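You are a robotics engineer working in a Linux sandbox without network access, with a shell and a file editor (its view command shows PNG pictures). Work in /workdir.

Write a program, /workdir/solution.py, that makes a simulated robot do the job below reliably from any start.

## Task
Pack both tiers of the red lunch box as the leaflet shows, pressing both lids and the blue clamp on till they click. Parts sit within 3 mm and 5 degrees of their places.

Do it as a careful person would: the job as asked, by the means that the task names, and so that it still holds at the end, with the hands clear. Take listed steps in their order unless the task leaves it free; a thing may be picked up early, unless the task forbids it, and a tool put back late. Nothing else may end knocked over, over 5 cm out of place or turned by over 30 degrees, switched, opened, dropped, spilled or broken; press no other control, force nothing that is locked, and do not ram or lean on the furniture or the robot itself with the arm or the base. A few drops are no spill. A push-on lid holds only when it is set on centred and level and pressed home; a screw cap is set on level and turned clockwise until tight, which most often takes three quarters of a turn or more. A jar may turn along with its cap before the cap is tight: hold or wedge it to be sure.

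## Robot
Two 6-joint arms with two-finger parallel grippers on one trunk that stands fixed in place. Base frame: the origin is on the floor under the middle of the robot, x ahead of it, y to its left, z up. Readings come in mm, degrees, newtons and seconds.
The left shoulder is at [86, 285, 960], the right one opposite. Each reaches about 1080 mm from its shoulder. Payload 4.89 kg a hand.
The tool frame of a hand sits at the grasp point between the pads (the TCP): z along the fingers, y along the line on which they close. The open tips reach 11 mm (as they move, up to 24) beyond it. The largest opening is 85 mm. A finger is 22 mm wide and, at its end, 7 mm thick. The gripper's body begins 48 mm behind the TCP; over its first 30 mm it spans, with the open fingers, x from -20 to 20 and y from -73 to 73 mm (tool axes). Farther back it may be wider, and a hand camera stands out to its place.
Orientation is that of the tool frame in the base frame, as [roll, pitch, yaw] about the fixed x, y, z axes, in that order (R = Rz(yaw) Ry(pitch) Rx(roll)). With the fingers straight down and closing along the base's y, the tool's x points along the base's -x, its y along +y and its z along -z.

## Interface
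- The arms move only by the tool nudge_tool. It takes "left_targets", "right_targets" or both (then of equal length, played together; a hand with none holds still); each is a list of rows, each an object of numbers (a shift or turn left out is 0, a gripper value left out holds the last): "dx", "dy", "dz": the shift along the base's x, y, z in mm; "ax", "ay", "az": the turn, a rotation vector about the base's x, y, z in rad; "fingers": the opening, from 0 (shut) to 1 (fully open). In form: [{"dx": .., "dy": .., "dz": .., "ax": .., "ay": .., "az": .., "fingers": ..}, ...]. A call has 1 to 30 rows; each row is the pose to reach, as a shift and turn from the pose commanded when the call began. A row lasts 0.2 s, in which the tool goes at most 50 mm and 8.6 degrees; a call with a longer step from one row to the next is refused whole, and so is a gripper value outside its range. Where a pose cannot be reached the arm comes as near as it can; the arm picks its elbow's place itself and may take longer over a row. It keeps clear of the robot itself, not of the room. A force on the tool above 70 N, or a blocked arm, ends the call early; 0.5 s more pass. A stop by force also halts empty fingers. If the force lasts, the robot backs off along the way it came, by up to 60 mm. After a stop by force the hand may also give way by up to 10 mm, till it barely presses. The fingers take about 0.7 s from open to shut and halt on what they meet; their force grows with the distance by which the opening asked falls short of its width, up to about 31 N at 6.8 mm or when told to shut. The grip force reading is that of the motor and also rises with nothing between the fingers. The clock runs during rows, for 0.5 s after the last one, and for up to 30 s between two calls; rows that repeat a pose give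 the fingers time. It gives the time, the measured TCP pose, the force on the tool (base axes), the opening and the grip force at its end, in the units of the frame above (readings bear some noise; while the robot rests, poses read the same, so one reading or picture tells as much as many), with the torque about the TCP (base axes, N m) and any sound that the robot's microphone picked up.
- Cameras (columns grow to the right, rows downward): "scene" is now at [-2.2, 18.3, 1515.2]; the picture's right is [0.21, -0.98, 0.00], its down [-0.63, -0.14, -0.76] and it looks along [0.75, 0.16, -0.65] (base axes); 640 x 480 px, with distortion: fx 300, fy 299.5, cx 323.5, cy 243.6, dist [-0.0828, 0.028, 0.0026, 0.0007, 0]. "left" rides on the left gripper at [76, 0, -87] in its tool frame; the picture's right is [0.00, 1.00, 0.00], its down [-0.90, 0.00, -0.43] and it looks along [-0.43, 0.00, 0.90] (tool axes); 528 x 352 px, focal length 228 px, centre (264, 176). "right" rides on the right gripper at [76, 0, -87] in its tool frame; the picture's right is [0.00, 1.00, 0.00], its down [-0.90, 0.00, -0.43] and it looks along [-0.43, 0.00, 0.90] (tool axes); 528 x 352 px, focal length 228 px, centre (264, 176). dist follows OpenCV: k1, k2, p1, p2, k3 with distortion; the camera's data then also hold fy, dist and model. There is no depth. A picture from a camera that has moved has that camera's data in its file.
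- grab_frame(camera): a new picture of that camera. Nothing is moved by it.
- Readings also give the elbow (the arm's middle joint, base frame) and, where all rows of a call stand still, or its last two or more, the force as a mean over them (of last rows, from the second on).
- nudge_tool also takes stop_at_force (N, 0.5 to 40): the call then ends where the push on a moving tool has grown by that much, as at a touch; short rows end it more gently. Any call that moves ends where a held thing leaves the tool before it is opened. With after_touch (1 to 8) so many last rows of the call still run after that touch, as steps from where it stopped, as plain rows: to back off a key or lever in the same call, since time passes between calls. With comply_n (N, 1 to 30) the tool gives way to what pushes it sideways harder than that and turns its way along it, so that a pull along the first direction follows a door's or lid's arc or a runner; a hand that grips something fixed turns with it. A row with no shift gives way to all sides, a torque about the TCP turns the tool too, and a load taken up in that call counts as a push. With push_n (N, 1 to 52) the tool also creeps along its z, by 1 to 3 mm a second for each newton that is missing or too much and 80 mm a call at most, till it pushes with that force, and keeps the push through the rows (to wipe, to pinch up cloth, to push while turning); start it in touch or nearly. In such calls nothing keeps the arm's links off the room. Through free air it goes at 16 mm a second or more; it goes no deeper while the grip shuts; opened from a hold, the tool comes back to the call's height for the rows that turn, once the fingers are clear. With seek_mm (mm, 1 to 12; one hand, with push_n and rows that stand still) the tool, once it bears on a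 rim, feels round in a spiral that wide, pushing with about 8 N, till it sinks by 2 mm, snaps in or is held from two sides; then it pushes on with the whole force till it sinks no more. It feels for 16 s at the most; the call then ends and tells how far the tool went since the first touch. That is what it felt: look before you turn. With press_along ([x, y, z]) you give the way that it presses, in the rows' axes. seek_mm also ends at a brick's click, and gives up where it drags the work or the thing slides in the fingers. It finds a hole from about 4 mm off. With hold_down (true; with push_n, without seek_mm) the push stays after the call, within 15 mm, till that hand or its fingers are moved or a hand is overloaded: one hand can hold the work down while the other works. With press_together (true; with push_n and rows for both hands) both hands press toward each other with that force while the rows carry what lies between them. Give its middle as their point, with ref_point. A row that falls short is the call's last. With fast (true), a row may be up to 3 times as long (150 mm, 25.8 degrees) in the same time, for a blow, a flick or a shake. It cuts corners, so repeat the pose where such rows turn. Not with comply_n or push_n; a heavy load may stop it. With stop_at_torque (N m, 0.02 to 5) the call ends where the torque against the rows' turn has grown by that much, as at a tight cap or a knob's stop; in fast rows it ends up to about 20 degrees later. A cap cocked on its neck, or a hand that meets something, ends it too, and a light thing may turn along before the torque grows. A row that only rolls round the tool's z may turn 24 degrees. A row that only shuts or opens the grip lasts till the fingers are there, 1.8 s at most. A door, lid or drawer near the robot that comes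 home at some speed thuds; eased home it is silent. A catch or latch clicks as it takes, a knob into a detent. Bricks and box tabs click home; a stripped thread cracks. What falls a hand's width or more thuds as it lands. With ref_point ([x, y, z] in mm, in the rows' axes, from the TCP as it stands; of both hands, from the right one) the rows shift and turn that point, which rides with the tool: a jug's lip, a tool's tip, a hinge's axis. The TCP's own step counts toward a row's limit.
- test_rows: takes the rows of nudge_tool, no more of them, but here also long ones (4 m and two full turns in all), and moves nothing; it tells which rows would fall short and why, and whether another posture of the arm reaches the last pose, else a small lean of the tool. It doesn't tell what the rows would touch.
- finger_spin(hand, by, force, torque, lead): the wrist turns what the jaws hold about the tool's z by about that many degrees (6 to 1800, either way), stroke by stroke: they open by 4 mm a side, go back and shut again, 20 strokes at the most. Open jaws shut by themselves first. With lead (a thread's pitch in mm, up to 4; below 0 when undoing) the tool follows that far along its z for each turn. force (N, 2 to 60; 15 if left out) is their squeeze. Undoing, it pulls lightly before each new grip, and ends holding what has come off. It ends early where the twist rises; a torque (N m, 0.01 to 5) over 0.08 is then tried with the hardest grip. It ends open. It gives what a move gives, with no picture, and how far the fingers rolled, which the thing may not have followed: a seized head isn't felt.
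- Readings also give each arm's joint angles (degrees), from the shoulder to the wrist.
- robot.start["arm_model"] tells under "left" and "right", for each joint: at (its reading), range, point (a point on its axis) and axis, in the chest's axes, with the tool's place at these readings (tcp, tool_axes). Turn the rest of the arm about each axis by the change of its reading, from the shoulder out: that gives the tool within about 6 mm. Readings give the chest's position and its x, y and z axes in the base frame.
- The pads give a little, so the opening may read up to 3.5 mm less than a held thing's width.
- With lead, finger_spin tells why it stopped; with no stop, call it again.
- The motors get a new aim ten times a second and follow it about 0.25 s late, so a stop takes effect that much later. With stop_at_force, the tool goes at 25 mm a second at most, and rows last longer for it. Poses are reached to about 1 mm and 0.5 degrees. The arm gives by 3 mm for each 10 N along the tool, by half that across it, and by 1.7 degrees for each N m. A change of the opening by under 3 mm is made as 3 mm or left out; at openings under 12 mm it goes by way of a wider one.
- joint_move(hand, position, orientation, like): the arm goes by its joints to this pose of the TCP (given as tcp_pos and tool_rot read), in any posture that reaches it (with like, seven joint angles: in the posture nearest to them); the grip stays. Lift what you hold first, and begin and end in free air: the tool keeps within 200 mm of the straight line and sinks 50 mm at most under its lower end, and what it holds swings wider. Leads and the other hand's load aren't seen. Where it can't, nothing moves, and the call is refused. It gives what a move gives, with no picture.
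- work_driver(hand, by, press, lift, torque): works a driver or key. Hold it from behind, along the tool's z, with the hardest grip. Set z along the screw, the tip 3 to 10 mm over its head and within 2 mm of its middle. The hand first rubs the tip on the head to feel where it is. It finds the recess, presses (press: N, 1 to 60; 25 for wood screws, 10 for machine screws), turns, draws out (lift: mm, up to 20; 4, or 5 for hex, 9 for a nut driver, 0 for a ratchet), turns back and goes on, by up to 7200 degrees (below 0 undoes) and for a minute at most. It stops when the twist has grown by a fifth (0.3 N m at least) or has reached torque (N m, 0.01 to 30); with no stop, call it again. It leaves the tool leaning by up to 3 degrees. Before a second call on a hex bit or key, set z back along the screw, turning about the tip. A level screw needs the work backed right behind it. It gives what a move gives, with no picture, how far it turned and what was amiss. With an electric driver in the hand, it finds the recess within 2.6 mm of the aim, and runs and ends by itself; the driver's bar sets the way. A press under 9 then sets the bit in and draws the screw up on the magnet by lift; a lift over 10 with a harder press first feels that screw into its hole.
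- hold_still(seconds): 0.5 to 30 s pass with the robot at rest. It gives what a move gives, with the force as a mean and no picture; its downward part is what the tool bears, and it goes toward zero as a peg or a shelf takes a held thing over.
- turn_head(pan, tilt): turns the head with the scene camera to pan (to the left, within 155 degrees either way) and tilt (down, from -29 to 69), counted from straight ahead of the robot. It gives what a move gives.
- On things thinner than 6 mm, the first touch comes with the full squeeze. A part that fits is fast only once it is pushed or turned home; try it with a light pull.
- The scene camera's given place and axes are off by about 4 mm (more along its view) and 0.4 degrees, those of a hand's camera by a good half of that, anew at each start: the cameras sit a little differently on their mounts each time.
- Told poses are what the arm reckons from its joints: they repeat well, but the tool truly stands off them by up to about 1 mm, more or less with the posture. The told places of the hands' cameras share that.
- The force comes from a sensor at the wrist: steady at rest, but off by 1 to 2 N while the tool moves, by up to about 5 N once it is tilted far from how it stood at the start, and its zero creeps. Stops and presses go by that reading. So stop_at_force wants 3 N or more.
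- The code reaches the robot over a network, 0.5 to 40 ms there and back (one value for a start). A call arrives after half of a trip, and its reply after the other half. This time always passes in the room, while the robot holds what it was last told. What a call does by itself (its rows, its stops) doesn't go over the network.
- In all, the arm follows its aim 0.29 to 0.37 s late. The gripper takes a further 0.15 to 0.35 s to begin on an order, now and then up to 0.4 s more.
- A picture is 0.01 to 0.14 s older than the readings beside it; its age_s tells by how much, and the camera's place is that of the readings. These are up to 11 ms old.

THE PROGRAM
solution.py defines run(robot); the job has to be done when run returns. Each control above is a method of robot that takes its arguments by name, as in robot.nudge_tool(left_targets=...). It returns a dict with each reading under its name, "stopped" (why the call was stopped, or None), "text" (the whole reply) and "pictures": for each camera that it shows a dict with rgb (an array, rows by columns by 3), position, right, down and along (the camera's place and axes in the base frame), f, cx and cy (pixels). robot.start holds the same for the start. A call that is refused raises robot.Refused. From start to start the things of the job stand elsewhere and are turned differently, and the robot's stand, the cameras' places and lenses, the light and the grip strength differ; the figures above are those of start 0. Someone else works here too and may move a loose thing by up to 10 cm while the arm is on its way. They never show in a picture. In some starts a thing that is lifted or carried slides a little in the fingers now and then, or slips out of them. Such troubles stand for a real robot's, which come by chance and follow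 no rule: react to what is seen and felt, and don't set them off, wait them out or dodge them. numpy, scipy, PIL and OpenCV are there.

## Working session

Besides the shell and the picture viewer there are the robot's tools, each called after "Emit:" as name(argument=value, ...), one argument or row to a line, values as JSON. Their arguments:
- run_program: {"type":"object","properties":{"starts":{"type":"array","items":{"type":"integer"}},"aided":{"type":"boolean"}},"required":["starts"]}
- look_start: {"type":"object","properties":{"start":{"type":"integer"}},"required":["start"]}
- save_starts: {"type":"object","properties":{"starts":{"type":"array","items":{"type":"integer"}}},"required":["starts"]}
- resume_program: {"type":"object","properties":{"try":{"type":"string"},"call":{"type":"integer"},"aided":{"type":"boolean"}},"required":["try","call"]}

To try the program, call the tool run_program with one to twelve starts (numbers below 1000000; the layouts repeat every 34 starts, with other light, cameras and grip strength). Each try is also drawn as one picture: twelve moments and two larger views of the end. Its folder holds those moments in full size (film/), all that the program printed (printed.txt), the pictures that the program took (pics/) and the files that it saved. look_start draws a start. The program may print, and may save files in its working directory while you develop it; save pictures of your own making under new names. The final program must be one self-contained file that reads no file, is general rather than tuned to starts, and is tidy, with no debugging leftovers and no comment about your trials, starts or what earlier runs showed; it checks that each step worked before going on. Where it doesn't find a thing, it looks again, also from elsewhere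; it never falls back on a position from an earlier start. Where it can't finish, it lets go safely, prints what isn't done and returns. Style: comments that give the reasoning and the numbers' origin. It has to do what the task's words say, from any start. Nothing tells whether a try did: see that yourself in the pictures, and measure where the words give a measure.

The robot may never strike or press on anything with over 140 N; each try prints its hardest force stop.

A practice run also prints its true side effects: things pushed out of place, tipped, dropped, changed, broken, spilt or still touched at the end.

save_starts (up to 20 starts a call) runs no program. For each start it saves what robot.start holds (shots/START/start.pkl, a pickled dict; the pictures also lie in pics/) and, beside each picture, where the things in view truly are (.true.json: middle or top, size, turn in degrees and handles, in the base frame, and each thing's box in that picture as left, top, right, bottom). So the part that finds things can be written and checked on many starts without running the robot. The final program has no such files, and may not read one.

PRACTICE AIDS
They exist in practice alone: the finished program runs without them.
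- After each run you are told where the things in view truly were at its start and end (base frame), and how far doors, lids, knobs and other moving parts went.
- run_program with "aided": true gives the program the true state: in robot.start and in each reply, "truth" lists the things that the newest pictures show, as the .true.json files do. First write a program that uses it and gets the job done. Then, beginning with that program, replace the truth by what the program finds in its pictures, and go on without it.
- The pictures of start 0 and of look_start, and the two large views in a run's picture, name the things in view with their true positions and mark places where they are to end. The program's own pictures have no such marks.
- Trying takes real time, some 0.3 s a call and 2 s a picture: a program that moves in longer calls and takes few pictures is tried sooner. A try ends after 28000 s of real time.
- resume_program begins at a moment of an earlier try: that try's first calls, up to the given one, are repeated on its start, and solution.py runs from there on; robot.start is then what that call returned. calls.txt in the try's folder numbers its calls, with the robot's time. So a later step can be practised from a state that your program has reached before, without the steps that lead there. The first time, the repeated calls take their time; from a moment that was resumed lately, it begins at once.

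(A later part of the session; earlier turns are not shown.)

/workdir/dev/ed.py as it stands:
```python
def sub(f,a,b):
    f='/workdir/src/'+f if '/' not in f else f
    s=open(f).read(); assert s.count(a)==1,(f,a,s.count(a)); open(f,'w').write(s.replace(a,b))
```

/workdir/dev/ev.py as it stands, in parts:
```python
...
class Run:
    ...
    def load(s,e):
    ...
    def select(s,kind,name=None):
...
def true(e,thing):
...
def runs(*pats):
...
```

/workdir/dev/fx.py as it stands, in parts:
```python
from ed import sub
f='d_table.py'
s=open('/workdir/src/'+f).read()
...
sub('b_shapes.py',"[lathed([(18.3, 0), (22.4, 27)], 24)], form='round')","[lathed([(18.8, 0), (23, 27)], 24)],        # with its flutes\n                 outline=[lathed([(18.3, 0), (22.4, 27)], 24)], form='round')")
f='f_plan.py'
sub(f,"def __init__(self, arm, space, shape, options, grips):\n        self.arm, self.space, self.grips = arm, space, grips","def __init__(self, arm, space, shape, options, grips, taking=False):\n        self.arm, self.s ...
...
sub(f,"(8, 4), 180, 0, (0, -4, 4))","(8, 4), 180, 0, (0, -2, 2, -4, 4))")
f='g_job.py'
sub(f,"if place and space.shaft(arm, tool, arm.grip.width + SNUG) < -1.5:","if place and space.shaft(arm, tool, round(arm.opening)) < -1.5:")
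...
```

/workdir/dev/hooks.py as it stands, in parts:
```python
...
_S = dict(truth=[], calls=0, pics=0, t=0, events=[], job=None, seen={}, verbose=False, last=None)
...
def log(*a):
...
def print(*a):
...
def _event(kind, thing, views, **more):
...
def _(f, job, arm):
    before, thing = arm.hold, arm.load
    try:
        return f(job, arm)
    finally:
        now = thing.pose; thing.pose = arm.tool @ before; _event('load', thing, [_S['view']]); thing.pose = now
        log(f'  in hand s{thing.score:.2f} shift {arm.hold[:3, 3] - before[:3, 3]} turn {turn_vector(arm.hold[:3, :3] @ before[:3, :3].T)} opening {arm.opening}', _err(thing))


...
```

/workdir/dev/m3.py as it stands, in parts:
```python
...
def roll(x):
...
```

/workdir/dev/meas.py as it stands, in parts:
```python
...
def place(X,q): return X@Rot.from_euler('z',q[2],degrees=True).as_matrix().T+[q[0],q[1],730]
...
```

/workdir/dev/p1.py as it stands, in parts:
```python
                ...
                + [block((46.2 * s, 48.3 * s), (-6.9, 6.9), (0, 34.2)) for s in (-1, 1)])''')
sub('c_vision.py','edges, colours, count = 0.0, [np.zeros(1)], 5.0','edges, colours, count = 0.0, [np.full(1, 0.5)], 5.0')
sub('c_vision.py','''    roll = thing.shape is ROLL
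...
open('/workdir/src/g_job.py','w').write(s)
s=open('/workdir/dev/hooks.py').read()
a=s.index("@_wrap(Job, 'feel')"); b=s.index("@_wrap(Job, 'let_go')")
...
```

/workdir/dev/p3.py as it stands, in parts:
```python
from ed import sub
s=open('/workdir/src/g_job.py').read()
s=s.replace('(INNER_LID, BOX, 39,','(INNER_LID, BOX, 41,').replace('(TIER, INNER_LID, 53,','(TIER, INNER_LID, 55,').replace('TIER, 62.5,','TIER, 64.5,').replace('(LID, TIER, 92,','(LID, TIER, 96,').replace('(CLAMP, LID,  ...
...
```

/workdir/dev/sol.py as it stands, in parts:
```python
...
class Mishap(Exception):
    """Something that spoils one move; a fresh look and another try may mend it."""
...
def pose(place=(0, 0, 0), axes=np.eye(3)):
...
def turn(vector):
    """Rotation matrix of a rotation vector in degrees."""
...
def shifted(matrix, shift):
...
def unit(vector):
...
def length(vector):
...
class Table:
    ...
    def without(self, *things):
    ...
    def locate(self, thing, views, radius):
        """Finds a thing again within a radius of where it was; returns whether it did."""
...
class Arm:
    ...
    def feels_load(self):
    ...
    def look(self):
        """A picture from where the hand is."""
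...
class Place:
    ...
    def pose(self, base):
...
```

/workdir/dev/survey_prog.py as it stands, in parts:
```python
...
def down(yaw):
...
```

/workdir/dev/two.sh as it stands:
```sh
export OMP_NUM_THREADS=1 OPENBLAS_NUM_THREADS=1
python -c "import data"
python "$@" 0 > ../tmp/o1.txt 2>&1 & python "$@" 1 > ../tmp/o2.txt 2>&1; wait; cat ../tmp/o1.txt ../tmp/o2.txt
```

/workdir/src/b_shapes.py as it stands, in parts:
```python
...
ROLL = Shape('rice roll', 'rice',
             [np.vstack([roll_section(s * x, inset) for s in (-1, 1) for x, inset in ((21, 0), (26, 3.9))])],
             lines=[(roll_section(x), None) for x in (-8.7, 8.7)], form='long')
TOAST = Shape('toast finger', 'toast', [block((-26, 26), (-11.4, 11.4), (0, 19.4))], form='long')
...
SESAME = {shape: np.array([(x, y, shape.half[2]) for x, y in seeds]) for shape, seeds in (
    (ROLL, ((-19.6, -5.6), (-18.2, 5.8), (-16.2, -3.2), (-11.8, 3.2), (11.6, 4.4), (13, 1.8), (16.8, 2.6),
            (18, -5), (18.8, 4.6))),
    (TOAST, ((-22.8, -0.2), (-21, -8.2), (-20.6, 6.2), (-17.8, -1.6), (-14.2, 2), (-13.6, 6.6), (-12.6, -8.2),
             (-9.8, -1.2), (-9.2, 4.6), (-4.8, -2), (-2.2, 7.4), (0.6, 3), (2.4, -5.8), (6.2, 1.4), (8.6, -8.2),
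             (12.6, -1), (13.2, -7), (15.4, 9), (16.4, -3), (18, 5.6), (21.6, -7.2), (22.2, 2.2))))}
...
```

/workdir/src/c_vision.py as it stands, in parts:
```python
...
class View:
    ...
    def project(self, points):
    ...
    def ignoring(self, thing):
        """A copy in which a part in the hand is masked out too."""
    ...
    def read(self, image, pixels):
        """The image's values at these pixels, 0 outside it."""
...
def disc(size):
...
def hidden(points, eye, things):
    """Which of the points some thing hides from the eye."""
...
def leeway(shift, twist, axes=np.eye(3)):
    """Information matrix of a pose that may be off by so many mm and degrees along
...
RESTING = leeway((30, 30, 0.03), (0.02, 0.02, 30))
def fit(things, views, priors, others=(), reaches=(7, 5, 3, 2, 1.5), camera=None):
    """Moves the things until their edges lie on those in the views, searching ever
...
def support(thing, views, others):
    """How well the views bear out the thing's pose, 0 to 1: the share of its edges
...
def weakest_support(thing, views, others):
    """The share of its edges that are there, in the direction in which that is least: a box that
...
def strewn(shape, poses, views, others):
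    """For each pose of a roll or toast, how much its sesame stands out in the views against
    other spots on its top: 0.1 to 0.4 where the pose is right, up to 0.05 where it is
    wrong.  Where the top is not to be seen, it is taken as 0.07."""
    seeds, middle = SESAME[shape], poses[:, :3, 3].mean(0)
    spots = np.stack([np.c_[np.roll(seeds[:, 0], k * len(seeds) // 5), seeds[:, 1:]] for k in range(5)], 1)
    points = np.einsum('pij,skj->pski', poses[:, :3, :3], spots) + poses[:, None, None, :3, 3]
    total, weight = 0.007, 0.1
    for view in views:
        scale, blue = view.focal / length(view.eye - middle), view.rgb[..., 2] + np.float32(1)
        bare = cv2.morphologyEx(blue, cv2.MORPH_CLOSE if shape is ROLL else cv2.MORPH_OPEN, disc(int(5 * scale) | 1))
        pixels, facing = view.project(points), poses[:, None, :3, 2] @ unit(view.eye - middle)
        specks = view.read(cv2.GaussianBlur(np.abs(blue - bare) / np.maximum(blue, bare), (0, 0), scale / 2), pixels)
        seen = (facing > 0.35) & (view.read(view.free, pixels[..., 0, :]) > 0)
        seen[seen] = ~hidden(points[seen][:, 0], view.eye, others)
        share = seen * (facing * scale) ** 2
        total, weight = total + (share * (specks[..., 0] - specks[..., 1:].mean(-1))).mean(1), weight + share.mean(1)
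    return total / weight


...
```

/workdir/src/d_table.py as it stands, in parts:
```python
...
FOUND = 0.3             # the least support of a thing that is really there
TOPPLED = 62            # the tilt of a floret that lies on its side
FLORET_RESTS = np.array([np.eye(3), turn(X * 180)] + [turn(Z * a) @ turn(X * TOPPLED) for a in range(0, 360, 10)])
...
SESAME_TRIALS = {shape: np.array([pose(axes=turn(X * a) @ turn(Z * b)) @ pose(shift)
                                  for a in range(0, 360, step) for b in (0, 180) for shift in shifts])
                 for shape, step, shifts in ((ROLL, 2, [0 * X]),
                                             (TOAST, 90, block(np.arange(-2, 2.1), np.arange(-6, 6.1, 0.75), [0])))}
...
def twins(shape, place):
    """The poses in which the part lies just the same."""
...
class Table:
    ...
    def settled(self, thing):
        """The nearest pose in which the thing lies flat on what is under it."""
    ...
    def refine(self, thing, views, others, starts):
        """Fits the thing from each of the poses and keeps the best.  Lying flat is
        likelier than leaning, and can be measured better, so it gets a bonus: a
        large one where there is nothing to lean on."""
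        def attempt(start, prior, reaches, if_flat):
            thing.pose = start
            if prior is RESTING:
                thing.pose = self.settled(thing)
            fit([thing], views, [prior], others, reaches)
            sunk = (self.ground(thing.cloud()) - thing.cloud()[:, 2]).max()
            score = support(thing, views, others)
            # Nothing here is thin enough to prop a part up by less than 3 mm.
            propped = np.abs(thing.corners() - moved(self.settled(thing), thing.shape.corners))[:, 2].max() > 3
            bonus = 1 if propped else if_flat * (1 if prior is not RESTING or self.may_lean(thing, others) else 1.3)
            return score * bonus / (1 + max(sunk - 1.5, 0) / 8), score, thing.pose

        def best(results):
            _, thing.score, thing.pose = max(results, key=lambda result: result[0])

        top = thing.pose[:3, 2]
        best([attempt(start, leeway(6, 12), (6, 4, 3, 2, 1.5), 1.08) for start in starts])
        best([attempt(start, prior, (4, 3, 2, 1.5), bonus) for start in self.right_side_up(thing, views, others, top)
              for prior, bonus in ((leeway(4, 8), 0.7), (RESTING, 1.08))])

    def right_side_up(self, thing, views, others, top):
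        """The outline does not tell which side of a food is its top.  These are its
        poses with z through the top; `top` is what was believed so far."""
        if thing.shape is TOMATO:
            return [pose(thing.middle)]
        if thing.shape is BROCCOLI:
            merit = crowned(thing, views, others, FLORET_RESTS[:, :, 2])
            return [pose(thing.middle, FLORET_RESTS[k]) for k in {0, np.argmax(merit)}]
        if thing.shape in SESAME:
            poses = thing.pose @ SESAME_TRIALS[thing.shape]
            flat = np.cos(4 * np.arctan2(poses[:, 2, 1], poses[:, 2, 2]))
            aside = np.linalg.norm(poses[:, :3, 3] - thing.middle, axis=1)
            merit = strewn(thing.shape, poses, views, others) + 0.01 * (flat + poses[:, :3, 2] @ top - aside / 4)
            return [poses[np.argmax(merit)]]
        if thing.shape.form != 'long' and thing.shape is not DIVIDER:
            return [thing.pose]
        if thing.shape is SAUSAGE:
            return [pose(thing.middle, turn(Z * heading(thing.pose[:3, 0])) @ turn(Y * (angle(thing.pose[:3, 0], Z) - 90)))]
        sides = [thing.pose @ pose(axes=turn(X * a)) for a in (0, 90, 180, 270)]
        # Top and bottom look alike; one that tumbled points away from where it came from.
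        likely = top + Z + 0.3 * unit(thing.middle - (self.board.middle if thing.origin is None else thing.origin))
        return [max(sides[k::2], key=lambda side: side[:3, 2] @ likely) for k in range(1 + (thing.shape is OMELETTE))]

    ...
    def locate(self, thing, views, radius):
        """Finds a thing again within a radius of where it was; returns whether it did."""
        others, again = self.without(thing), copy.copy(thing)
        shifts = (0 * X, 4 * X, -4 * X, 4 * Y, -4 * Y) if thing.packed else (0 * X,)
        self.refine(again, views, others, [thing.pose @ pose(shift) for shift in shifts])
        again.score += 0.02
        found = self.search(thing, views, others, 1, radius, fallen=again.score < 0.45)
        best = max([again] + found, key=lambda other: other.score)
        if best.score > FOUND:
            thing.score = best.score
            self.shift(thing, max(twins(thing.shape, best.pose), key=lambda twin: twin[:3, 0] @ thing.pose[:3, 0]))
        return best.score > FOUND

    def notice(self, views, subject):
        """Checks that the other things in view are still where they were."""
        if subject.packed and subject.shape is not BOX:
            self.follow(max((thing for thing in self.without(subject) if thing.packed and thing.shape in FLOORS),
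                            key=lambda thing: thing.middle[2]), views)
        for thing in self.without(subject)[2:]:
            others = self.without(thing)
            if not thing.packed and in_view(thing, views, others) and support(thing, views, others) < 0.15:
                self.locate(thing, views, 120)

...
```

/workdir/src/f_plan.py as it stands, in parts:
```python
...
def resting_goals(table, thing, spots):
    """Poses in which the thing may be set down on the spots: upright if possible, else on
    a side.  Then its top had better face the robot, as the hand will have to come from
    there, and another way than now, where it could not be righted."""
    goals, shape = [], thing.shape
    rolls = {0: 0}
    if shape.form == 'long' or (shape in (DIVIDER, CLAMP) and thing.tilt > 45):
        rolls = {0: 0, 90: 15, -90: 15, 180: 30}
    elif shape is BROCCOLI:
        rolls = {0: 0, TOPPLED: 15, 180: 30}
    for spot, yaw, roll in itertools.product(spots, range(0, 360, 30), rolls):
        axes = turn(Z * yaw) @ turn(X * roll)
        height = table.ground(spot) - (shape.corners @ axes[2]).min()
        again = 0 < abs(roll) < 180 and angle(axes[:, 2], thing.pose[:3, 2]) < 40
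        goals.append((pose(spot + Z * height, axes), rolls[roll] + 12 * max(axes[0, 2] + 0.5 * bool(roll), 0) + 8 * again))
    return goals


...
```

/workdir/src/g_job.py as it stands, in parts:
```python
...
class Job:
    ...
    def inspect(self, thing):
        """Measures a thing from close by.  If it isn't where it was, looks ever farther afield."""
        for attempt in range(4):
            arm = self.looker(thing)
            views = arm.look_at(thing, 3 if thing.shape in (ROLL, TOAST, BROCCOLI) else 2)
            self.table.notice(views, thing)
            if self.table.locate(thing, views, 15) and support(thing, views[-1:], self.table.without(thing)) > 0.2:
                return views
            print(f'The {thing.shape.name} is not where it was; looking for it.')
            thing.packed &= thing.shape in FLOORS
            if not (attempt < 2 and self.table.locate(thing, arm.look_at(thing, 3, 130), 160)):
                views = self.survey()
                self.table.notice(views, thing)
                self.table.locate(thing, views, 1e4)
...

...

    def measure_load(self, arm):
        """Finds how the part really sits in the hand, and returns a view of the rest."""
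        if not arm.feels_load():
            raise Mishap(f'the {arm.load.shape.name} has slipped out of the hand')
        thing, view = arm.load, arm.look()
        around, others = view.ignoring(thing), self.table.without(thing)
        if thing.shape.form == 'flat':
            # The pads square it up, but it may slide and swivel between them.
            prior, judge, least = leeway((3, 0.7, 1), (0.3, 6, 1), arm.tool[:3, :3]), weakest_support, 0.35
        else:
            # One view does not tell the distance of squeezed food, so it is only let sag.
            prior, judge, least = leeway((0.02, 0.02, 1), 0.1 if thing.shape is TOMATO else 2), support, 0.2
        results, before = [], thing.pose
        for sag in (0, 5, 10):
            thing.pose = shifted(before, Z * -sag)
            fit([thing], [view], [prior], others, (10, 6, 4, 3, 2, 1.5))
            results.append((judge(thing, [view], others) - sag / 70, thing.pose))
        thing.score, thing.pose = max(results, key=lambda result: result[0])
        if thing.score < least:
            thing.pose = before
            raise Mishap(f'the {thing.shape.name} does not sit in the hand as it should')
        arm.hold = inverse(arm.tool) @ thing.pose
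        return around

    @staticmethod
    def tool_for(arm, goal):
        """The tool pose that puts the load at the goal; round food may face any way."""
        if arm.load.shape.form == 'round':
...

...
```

View /workdir/tmp/a.png

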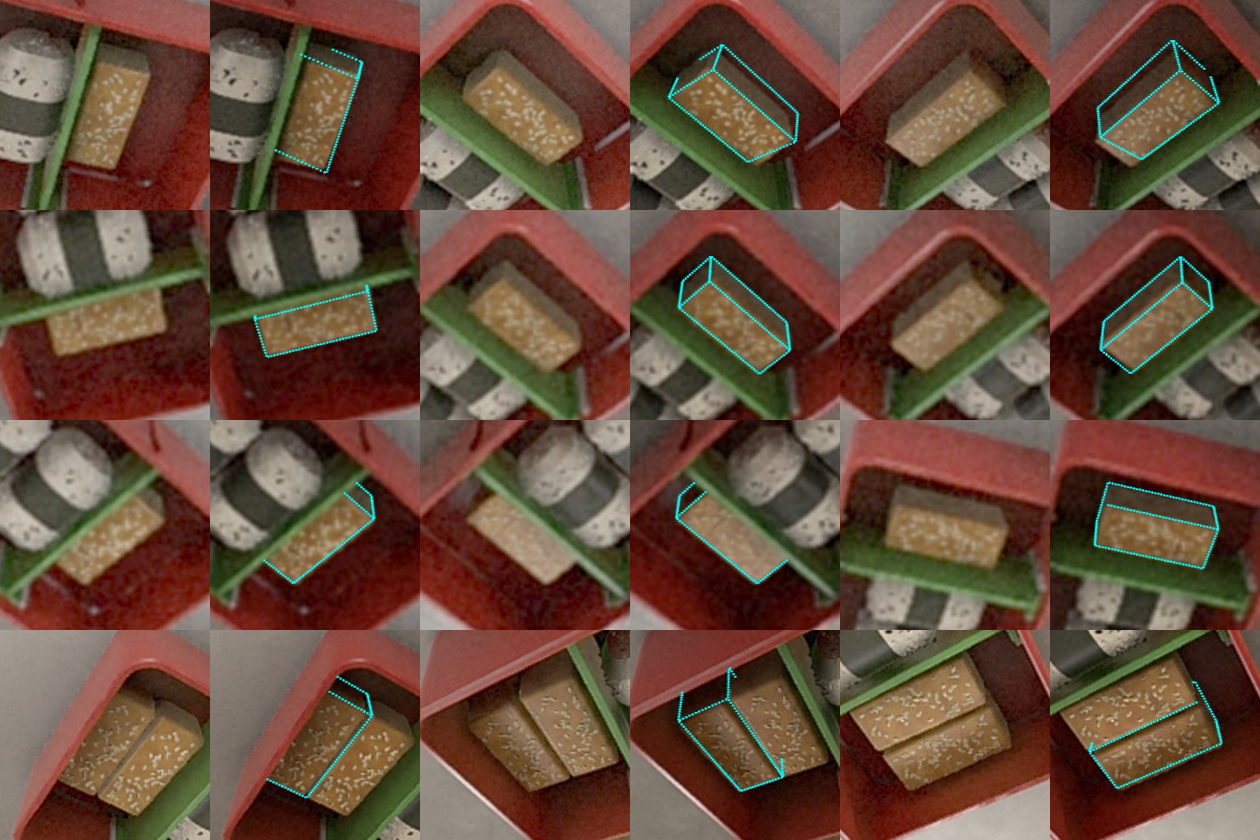

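```bash
cd /workdir/dev; cat > /tmp/p.py <<'E'
from ed import sub
sub('d_table.py','''            poses = thing.pose @ SESAME_TRIALS[thing.shape]
''','''            poses = np.vstack([start @ SESAME_TRIALS[thing.shape] for start in (thing.pose, self.settled(thing))])
''')
sub('d_table.py','''            return score * bonus / (1 + max(sunk - 1.5, 0) / 8), score, thing.pose
''','''            if thing.shape in SESAME:
                bonus *= 1 + 2 * strewn(thing.shape, np.array(twins(thing.shape, thing.pose)), views, others).max()
            return score * bonus / (1 + max(sunk - 1.5, 0) / 8), score, thing.pose
''')
sub('d_table.py','''        best([attempt(start, prior, (4, 3, 2, 1.5), bonus) for start in self.right_side_up(thing, views, others, top)
              for prior, bonus in ((leeway(4, 8), 0.7), (RESTING, 1.08))])
''','''        reaches = (1.5, 1.5) if thing.shape is TOAST else (4, 3, 2, 1.5)
        best([attempt(start, prior, reaches, bonus) for start in self.right_side_up(thing, views, others, top)
              for prior, bonus in ((leeway(4, 8), 0.7), (RESTING, 1.08))])
''')
E
PYTHONPATH=. python /tmp/p.py; for p in 0 1; do bash two.sh e28.py "toast finger" $p 3 5; done
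```

```text
toast finger 0 of 24 0.7s scores [0.47 0.56 0.67]
toast finger 0 of 24 0.7s scores [0.5  0.54 0.68]
022 41 773 ses0.03 s0.54 [-1.4  1.3  1.4] y-4 t90/0
022 41 787 ses0.07 s0.73 [ 0.2  0.1 -0.3] y1 t180/0
toast finger 2 of 24 1.1s scores [0.57 0.61 0.71]
022 41 751 ses0.10 s0.41 [-0.1 -1.4  2.4] y-0 t11/0
022 41 780 ses0.02 s0.53 [-12.   -2.7   1.4] y-1 t90/0
toast finger 2 of 22 1.0s scores [0.51 0.56 0.69]
```

```bash
cd /workdir/dev; cat > e34.py <<'E'
from ev import *
part=int(sys.argv[1]); o={}
E=[(r,e) for r in runs('022','024','025','026') for e in r.select('locate','toast finger') if len(e['views'])<=3]
for r,e in E[part::2]:
    T,t,vs=r.load(e); tr=true(e,t); ot=T.without(t)
    if not tr or length(t.middle-tr['centre'])>15 or tr['tilt']: continue
    t.pose=pose(tr['centre'],turn(Z*(tr['yaw']+90))); t.pose=T.settled(t)
    P=t.pose@SESAME_TRIALS[TOAST]; m=strewn(TOAST,P,vs,ot); k=np.argmax(m*(P[:,2,2]>.9)); far=(np.linalg.norm(P[:,:3,3]-P[k,:3,3],axis=1)>2.5)|((P[:,:3,:3]*P[k,:3,:3]).sum((1,2))<2.9)
    o.setdefault(r.name,[]).append(f'{m[k]*100:.0f}/{m[far&(np.abs(m-.07)>1e-3)].max()*100:.0f}')
for k,v in o.items(): print(k,*v)
E
bash two.sh e34.py | sort
```

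```text
022_start36 11/4 9/3 8/7
022_start36 8/6 12/4 5/3
022_start39 10/4 8/4 11/5
022_start39 14/5 16/5
022_start41 15/4 9/4 10/4 9/5 9/5 13/6 7/7 5/7
022_start41 8/6 9/3 8/4 8/5 7/7 9/5 13/6 7/5
024_start36 11/4 18/5 10/6 18/5
024_start36 9/6 5/3 10/7 14/5
024_start39 11/4 8/6 11/6
024_start39 17/5 11/5
024_start43 10/3 12/7
024_start43 14/5 12/5
026_start68 10/5
026_start68 15/6 11/6
026_start69 11/5 5/3 8/4 10/5 12/7 9/6
026_start69 5/3 9/3 7/4 11/3 11/8 11/3 9/4
026_start72 12/4 17/6
026_start72 20/6
026_start73 15/5 6/3 11/7
026_start73 8/4 16/4 9/4
026_start74 11/5 15/7 16/5 13/5
026_start74 14/5 21/5 10/4 19/6 15/13
026_start76 11/4 11/4
026_start76 9/7 12/6
026_start84 13/3 23/6
026_start84 6/6 9/4
```

```bash
cd /workdir/dev; cat > e34.py <<'E'
from ev import *
def parts(shape, poses, views, others, ker, blur):
    seeds, middle = SESAME[shape], poses[:, :3, 3].mean(0)
    spots = np.stack([np.c_[np.roll(seeds[:, 0], k * len(seeds) // 5), seeds[:, 1:]] for k in range(5)], 1)
    points = np.einsum('pij,skj->pski', poses[:, :3, :3], spots) + poses[:, None, None, :3, 3]
    S=C=weight=0
    for view in views:
        scale, blue = view.focal / length(view.eye - middle), view.rgb[..., 2] + np.float32(1)
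        bare = cv2.morphologyEx(blue, cv2.MORPH_OPEN, disc(int(ker * scale) | 1))
        pixels, facing = view.project(points), poses[:, None, :3, 2] @ unit(view.eye - middle)
        specks = view.read(cv2.GaussianBlur(np.abs(blue - bare) / np.maximum(blue, bare), (0, 0), scale * blur), pixels)
        seen = (facing > 0.35) & (view.read(view.free, pixels[..., 0, :]) > 0)
        seen[seen] = ~hidden(points[seen][:, 0], view.eye, others)
        share = seen * (facing * scale) ** 2
        S=S+(share*specks[...,0]).mean(1); C=C+(share*specks[...,1:].mean(-1)).mean(1); weight=weight+share.mean(1)
    return S,C,weight
part=int(sys.argv[1]); o={}
E=[(r,e) for r in runs('022','024','025','026') for e in r.select('locate','toast finger') if len(e['views'])<=3]
for r,e in E[part::2]:
    T,t,vs=r.load(e); tr=true(e,t); ot=T.without(t)
    if not tr or length(t.middle-tr['centre'])>15 or tr['tilt']: continue
    t.pose=pose(tr['centre'],turn(Z*(tr['yaw']+90))); t.pose=T.settled(t)
    P=t.pose@SESAME_TRIALS[TOAST]; up=P[:,2,2]>.9
    for ker,blur in ((5,.5),(4,.3),(6,.3)):
        S,C,w=parts(TOAST,P,vs,ot,ker,blur)
        for al in (0,.5,1):
            m=(S-al*C)/(w+.1); k=np.argmax(m*up); far=np.linalg.norm(P[:,:3,3]-P[k,:3,3],axis=1)>2.5
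            o.setdefault((ker,blur,al),[]).append((m[k],m[~up].max(),m[up&far].max(),length(P[k,:3,3]-t.middle)))
for k,v in o.items(): v=np.array(v); print(k,'true',np.percentile(v[:,0],(0,10,50)),'side',np.percentile(v[:,1],(50,90,100)),'ratio side',(v[:,0]/v[:,1].clip(1e-3)).min().round(2),'shift',np.sort(v[:,0]/v[:,2])[:3],'err',np.sort(v[:,3])[-3:])
E
bash two.sh e34.py | sort
```

```text
(4, 0.3, 0) true [0.1  0.15 0.26] side [0.1  0.17 0.26] ratio side 1.45 shift [1.01 1.08 1.09] err [1.8  2.14 2.5 ]
(4, 0.3, 0) true [0.13 0.2  0.28] side [0.11 0.15 0.21] ratio side 1.17 shift [1.07 1.11 1.13] err [1.5  1.8  2.14]
(4, 0.3, 0.5) true [0.07 0.11 0.18] side [0.06 0.1  0.2 ] ratio side 1.57 shift [1.03 1.11 1.14] err [1.8 2.5 2.5]
(4, 0.3, 0.5) true [0.09 0.15 0.2 ] side [0.07 0.09 0.13] ratio side 1.36 shift [1.09 1.11 1.14] err [1.8  1.8  2.14]
(4, 0.3, 1) true [0.04 0.07 0.1 ] side [0.03 0.04 0.14] ratio side 1.36 shift [1.03 1.1  1.18] err [1.8  2.5  3.61]
(4, 0.3, 1) true [0.05 0.08 0.12] side [0.03 0.04 0.05] ratio side 2.19 shift [1.03 1.2  1.21] err [1.8  1.8  2.14]
(5, 0.5, 0) true [0.1  0.16 0.3 ] side [0.12 0.2  0.27] ratio side 1.44 shift [1.03 1.05 1.1 ] err [1.8  2.14 2.5 ]
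(5, 0.5, 0) true [0.16 0.26 0.3 ] side [0.12 0.17 0.26] ratio side 1.08 shift [1.03 1.14 1.16] err [1.5 1.8 2. ]
(5, 0.5, 0.5) true [0.07 0.11 0.2 ] side [0.07 0.12 0.16] ratio side 1.65 shift [1.01 1.1  1.14] err [1.8 1.8 2.5]
(5, 0.5, 0.5) true [0.11 0.16 0.21] side [0.07 0.09 0.14] ratio side 1.31 shift [1.06 1.16 1.2 ] err [1.25 1.5  1.8 ]
(5, 0.5, 1) true [0.04 0.06 0.1 ] side [0.02 0.03 0.09] ratio side 1.64 shift [1.   1.22 1.39] err [1.8  2.5  3.61]
(5, 0.5, 1) true [0.05 0.07 0.11] side [0.02 0.03 0.04] ratio side 2.19 shift [1.03 1.15 1.2 ] err [1.5 1.5 1.8]
(6, 0.3, 0) true [0.14 0.23 0.32] side [0.13 0.22 0.28] ratio side 1.45 shift [1.02 1.06 1.07] err [1.8  2.14 2.5 ]
(6, 0.3, 0) true [0.17 0.27 0.32] side [0.13 0.18 0.27] ratio side 1.13 shift [1.04 1.06 1.14] err [1.5 1.8 2. ]
(6, 0.3, 0.5) true [0.1  0.16 0.21] side [0.08 0.13 0.19] ratio side 1.69 shift [1.03 1.06 1.09] err [1.8 2.5 2.5]
(6, 0.3, 0.5) true [0.12 0.18 0.23] side [0.08 0.1  0.16] ratio side 1.32 shift [1.05 1.09 1.12] err [1.5 1.5 1.8]
(6, 0.3, 1) true [0.05 0.08 0.11] side [0.03 0.04 0.13] ratio side 1.46 shift [1.02 1.15 1.2 ] err [2.5  2.5  3.61]
(6, 0.3, 1) true [0.06 0.08 0.13] side [0.03 0.04 0.05] ratio side 2.18 shift [1.   1.07 1.27] err [1.8 1.8 2.5]
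```

```bash
cd /workdir/dev; cat > /tmp/p.py <<'E'
from ed import sub
sub('c_vision.py','''    other spots on its top: 0.1 to 0.4 where the pose is right, up to 0.05 where it is
    wrong.  Where the top is not to be seen, it is taken as 0.07."""''','''    other spots on its top: about 1 where the pose is right, half that in a blurred picture,
    and up to 0.3 where it is wrong.  Where the top is not to be seen, it is taken as 0.33."""''')
sub('c_vision.py','''    total, weight = 0.007, 0.1
''','''    total, weight, usual = 0.033, 0.1, 0.25 if shape is ROLL else 0.11
''')
sub('c_vision.py','''        total, weight = total + (share * (specks[..., 0] - specks[..., 1:].mean(-1))).mean(1), weight + share.mean(1)
''','''        total += (share * (specks[..., 0] - specks[..., 1:].mean(-1))).mean(1) / usual
        weight += share.mean(1)
''')
sub('d_table.py','''            merit = strewn(thing.shape, poses, views, others) + 0.01 * (flat + poses[:, :3, 2] @ top - aside / 4)
            return [poses[np.argmax(merit)]]''','''            likely = 0.05 * flat + (0.25 if thing.packed else 0.07) * poses[:, :3, 2] @ top - aside / 60
            return [poses[np.argmax(strewn(thing.shape, poses, views, others) + likely)]]''')
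sub('d_table.py','''                bonus *= 1 + 2 * strewn(thing.shape, np.array(twins(thing.shape, thing.pose)), views, others).max()''','''                bonus *= 1 + strewn(thing.shape, np.array(twins(thing.shape, thing.pose)), views, others).max() / 3''')
E
PYTHONPATH=. python /tmp/p.py; for p in 0 1; do bash two.sh e28.py "toast finger" $p 3 5; done;  bash two.sh e28.py "toast finger" 0 10 40; bash two.sh e28.py "rice roll" 1 3 5
```

```text
toast finger 0 of 24 0.8s scores [0.47 0.56 0.67]
toast finger 0 of 24 0.8s scores [0.5  0.54 0.68]
022 41 787 ses0.33 s0.73 [ 0.2  0.1 -0.3] y1 t180/0
toast finger 1 of 24 1.0s scores [0.57 0.61 0.71]
022 41 751 ses0.93 s0.41 [-0.1 -1.4  2.4] y-0 t11/0
022 41 780 ses0.09 s0.53 [-12.   -2.7   1.4] y-1 t90/0
toast finger 2 of 22 1.0s scores [0.51 0.56 0.69]
022 36 302 ses0.33 s0.32 [-8.5 -3.   1.4] y-28 t90/0
024 36 196 ses0.39 s0.30 [ 2.4  3.1 -0.3] y36 t0/0
026 69 350 ses0.22 s0.36 [-1.7  2.4 -0.3] y6 t0/0
026 76 274 ses0.20 s0.31 [3.1 6.3 1.4] y23 t90/0
toast finger 4 of 24 0.7s scores [0.47 0.58 0.67]
024 43 302 ses0.19 s0.39 [  7.5 -10.8  -0.3] y1 t0/0
toast finger 1 of 24 0.7s scores [0.49 0.52 0.65]
rice roll 0 of 26 0.9s scores [0.4  0.55 0.64]
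rice roll 0 of 25 0.8s scores [0.38 0.53 0.64]
```

```bash
cd /workdir/dev; cat > /tmp/p.py <<'E'
from ed import sub
sub('d_table.py','''        best = max([again] + found, key=lambda other: other.score)
        if best.score > FOUND:''','''        best = max([again] + found, key=lambda other: other.score)
        if best.score < SURE and thing.shape.form == 'long' and len(views) < 5:
            best = max(best, self.comb(best if best.score > FOUND else thing, views, others), key=lambda other: other.score)
        if best.score > FOUND:''')
sub('d_table.py','''    def notice(self''','''    def comb(self, like, views, others):
        """Tries many poses around a thing by their edges alone.  Colour can mislead: toast
        has that of the board, and rice in the shade that of the table."""
        trials = []
        for shift, yaw in itertools.product([0 * X] + [turn(Z * a) @ X * 9 for a in range(0, 360, 60)], range(0, 180, 20)):
            trial = copy.copy(like)
            trial.pose = pose(like.middle + shift, turn(Z * yaw))
            trial.pose = self.settled(trial)
            fit([trial], views, [RESTING], others, (8, 5, 3, 2))
            trials.append((support(trial, views, others), trial.pose))
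        self.refine(trial, views, others, [place for _, place in sorted(trials, key=lambda result: -result[0])[:3]])
        return trial

    def notice(self''')
sub('d_table.py','''TOPPLED = 62 ''','''SURE = 0.5              # food that is fitted rightly in close views mostly has more
TOPPLED = 62 ''')
E
PYTHONPATH=. python /tmp/p.py; for n in "toast finger" "rice roll" "omelette slice" "small sausage"; do bash two.sh e28.py "${n#small }" 0 12 45; done
```

```text
toast finger 0 of 24 0.9s scores [0.47 0.54 0.66]
toast finger 0 of 24 0.9s scores [0.48 0.52 0.65]
026 74 200 ses1.31 s0.76 [0.7 0.1 0.1] y-8 t29/30
rice roll 1 of 31 0.9s scores [0.61 0.65 0.77]
024 36 162 ses0.33 s0.61 [-0.  -0.3  0.4] y2 t180/0
026 68 229 ses0.33 s0.55 [0.5 0.4 1. ] y0 t115/22
rice roll 2 of 31 0.8s scores [0.61 0.66 0.77]
omelette slice 0 of 31 0.6s scores [0.61 0.68 0.76]
omelette slice 0 of 29 0.6s scores [0.6  0.64 0.76]
sausage 0 of 12 0.3s scores [0.61 0.62 0.72]
sausage 0 of 11 0.3s scores [0.68 0.68 0.73]
```

```bash
cd /workdir/dev; cat > e35.py <<'E'
from ev import *
part=int(sys.argv[1]); o={}
E=[(r,e) for r in runs('022','024','025','026') for e in r.select('locate','rice roll') if len(e['views'])<=3]
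for r,e in E[part::2]:
    T,t,vs=r.load(e); tr=true(e,t); ot=T.without(t)
    if not tr or length(t.middle-tr['centre'])>15: continue
    T.locate(t,vs,15)
    P=t.pose@SESAME_TRIALS[ROLL]; m=strewn(ROLL,P,vs,ot); tilt=np.degrees(np.arccos(P[:,2,2].clip(-1,1))); ok=np.abs(tilt-tr['tilt'])<4
    if not ok.any(): continue
    k=np.argmax(m*ok); far=(P[:,:3,2]@P[k,:3,2]<.9); odd=np.abs(m-.33)>.03
    if m[k]<.65 or m[far].max()>.38: print(r.name,e['call'],tr['tilt'],f'{m[k]:.2f} off {m[far].max():.2f} seen-off {np.percentile(m[far&odd],99):.2f} packed {t.packed} now {t.tilt:.0f}',[f'{strewn(ROLL,P[k:k+1],[v],ot)[0]:.2f}' for v in vs],[round(length(v.eye-t.middle)) for v in vs])
E
bash two.sh e35.py | sort
```

```text
022_start36 147 0 1.07 off 0.41 seen-off 0.38 packed True now 0 ['0.93', '1.16', '0.98'] [180, 181, 181]
022_start36 215 0 0.54 off 0.33 seen-off 0.11 packed False now 0 ['0.48', '0.42', '0.63'] [176, 177, 176]
022_start39 231 90 0.42 off 0.33 seen-off 0.11 packed False now 90 ['0.33', '0.33', '0.42'] [178, 178, 178]
024_start36 162 0 0.43 off 0.33 seen-off 0.11 packed False now 180 ['0.29', '0.44', '0.51'] [176, 176, 176]
024_start39 186 90 0.50 off 0.33 seen-off 0.13 packed False now 90 ['0.33', '0.33', '0.50'] [178, 178, 178]
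024_start43 144 0 0.55 off 0.33 seen-off 0.13 packed False now 0 ['0.59', '0.44', '0.57'] [183, 183, 183]
024_start43 170 0 0.60 off 0.34 seen-off 0.23 packed True now 0 ['0.64', '0.53', '0.58'] [184, 184, 184]
024_start43 230 9 0.52 off 0.33 seen-off 0.26 packed True now 9 ['0.55', '0.51', '0.48'] [183, 182, 184]
024_start43 261 0 0.57 off 0.33 seen-off 0.22 packed True now 0 ['0.52', '0.53', '0.61'] [182, 184, 182]
026_start68 270 180 0.33 off 0.33 seen-off 0.13 packed False now 180 ['0.33', '0.33', '0.33'] [172, 172, 172]
026_start69 109 0 0.60 off 0.33 seen-off 0.14 packed False now 0 ['0.51', '0.64', '0.58'] [180, 181, 181]
026_start72 309 180 0.33 off 0.33 seen-off 0.13 packed False now 174 ['0.33', '0.33', '0.33'] [176, 177, 177]
026_start72 340 90 0.63 off 0.33 seen-off 0.11 packed False now 90 ['0.57', '0.61', '0.33'] [175, 174, 179]
026_start73 135 90 0.33 off 0.33 seen-off 0.10 packed False now 90 ['0.33', '0.33', '0.33'] [179, 180, 180]
026_start73 166 180 0.33 off 0.33 seen-off 0.10 packed False now 175 ['0.33', '0.33', '0.33'] [180, 179, 178]
026_start73 198 90 0.50 off 0.33 seen-off 0.09 packed False now 90 ['0.33', '0.56', '0.25'] [181, 178, 179]
026_start73 269 0 0.64 off 0.33 seen-off 0.10 packed False now 0 ['0.67', '0.55', '0.61'] [179, 180, 179]
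```

```bash
cd /workdir/dev; cat > /tmp/p.py <<'E'
from ed import sub
sub('c_vision.py','0.25 if shape is ROLL else 0.11','0.17 if shape is ROLL else 0.11')
f='/workdir/src/g_job.py'; s=open(f).read()
a=s.index('    def measure_load'); b=s.index('    @staticmethod\n    def tool_for')
s=s[:a]+'''    def measure_load(self, arm):
        """Finds how a rigid part really sits in the hand, and returns a view of the rest.
        Food is squeezed out of shape, so it is better measured once it is set down."""
        thing = arm.load
        if not arm.feels_load():
            raise Mishap(f'the {thing.shape.name} has slipped out of the hand')
        view, others, before, results = arm.look(), self.table.without(thing), thing.pose, []
        around = view.ignoring(thing)
        if thing.shape.form == 'flat':
            # The pads square it up, but it may slide and swivel between them.
            prior = leeway((3, 0.7, 1), (0.3, 6, 1), arm.tool[:3, :3])
            for sag in (0, 5, 10):
                thing.pose = shifted(before, Z * -sag)
                fit([thing], [view], [prior], others, (10, 6, 4, 3, 2, 1.5))
                results.append((weakest_support(thing, [view], others) - sag / 70, thing.pose))
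            thing.score, thing.pose = max(results, key=lambda result: result[0])
            # Held by the very tips, it would give way when it is felt into its place.
            if thing.score < 0.35 or before[2, 3] - thing.middle[2] > 5:
                raise Mishap(f'the {thing.shape.name} does not sit in the hand as it should')
            arm.hold = inverse(arm.tool) @ thing.pose
        return around

'''+s[b:]
open(f,'w').write(s)
sub('g_job.py','''            if self.table.locate(thing, views, 15) and support(thing, views[-1:], self.table.without(thing)) > 0.2:
                return views
''','''            # A poor fit is only believed once a look from elsewhere has found nothing better.
            least = 0.43 if attempt == 0 and thing.shape.form == 'long' and not thing.packed else FOUND
            if (self.table.locate(thing, views, 15) and thing.score > least
                    and support(thing, views[-1:], self.table.without(thing)) > 0.2):
                return views
''')
sub('f_plan.py','''        rolls = {0: 0, TOPPLED: 15, 180: 30}''','''        rolls = {0: 0, TOPPLED: 15, 90: 17, 180: 30}''')
sub('f_plan.py','''again = 0 < abs(roll) < 180 and''','''again = roll and''')
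f='/workdir/dev/hooks.py'; s=open(f).read()
s=s.replace("""        log(f'  in hand""","""        thing.shape.form == 'flat' and log(f'  in hand""").replace("now = thing.pose; thing.pose = arm.tool @ before; _event('load', thing, [_S['view']]); thing.pose = now","now = thing.pose; thing.pose = arm.tool @ before; _event('load', thing, [_S['view']]); thing.pose = now")
open(f,'w').write(s)
E
PYTHONPATH=. python /tmp/p.py; python e23.py sausage 026_start84:632 026_start84:638
```

```text
026_start84 632 belief [730.5   86.65 801.49] found [727.26  82.44 796.67] true ([731.0, 87.0, 802.0], 0) 0.72 [('upper tier', array([730., 122., 808.])), ('white lid', array([730., 123., 781.])), ('sausage', array([731., 110., 803.]))]
026_start84 638 belief [727.2   82.3  796.67] found [725.09  81.49 794.83] true ([731.0, 87.0, 802.0], 0) 0.77 [('upper tier', array([730., 122., 808.])), ('white lid', array([730., 123., 781.])), ('sausage', array([730., 110., 803.]))]
```

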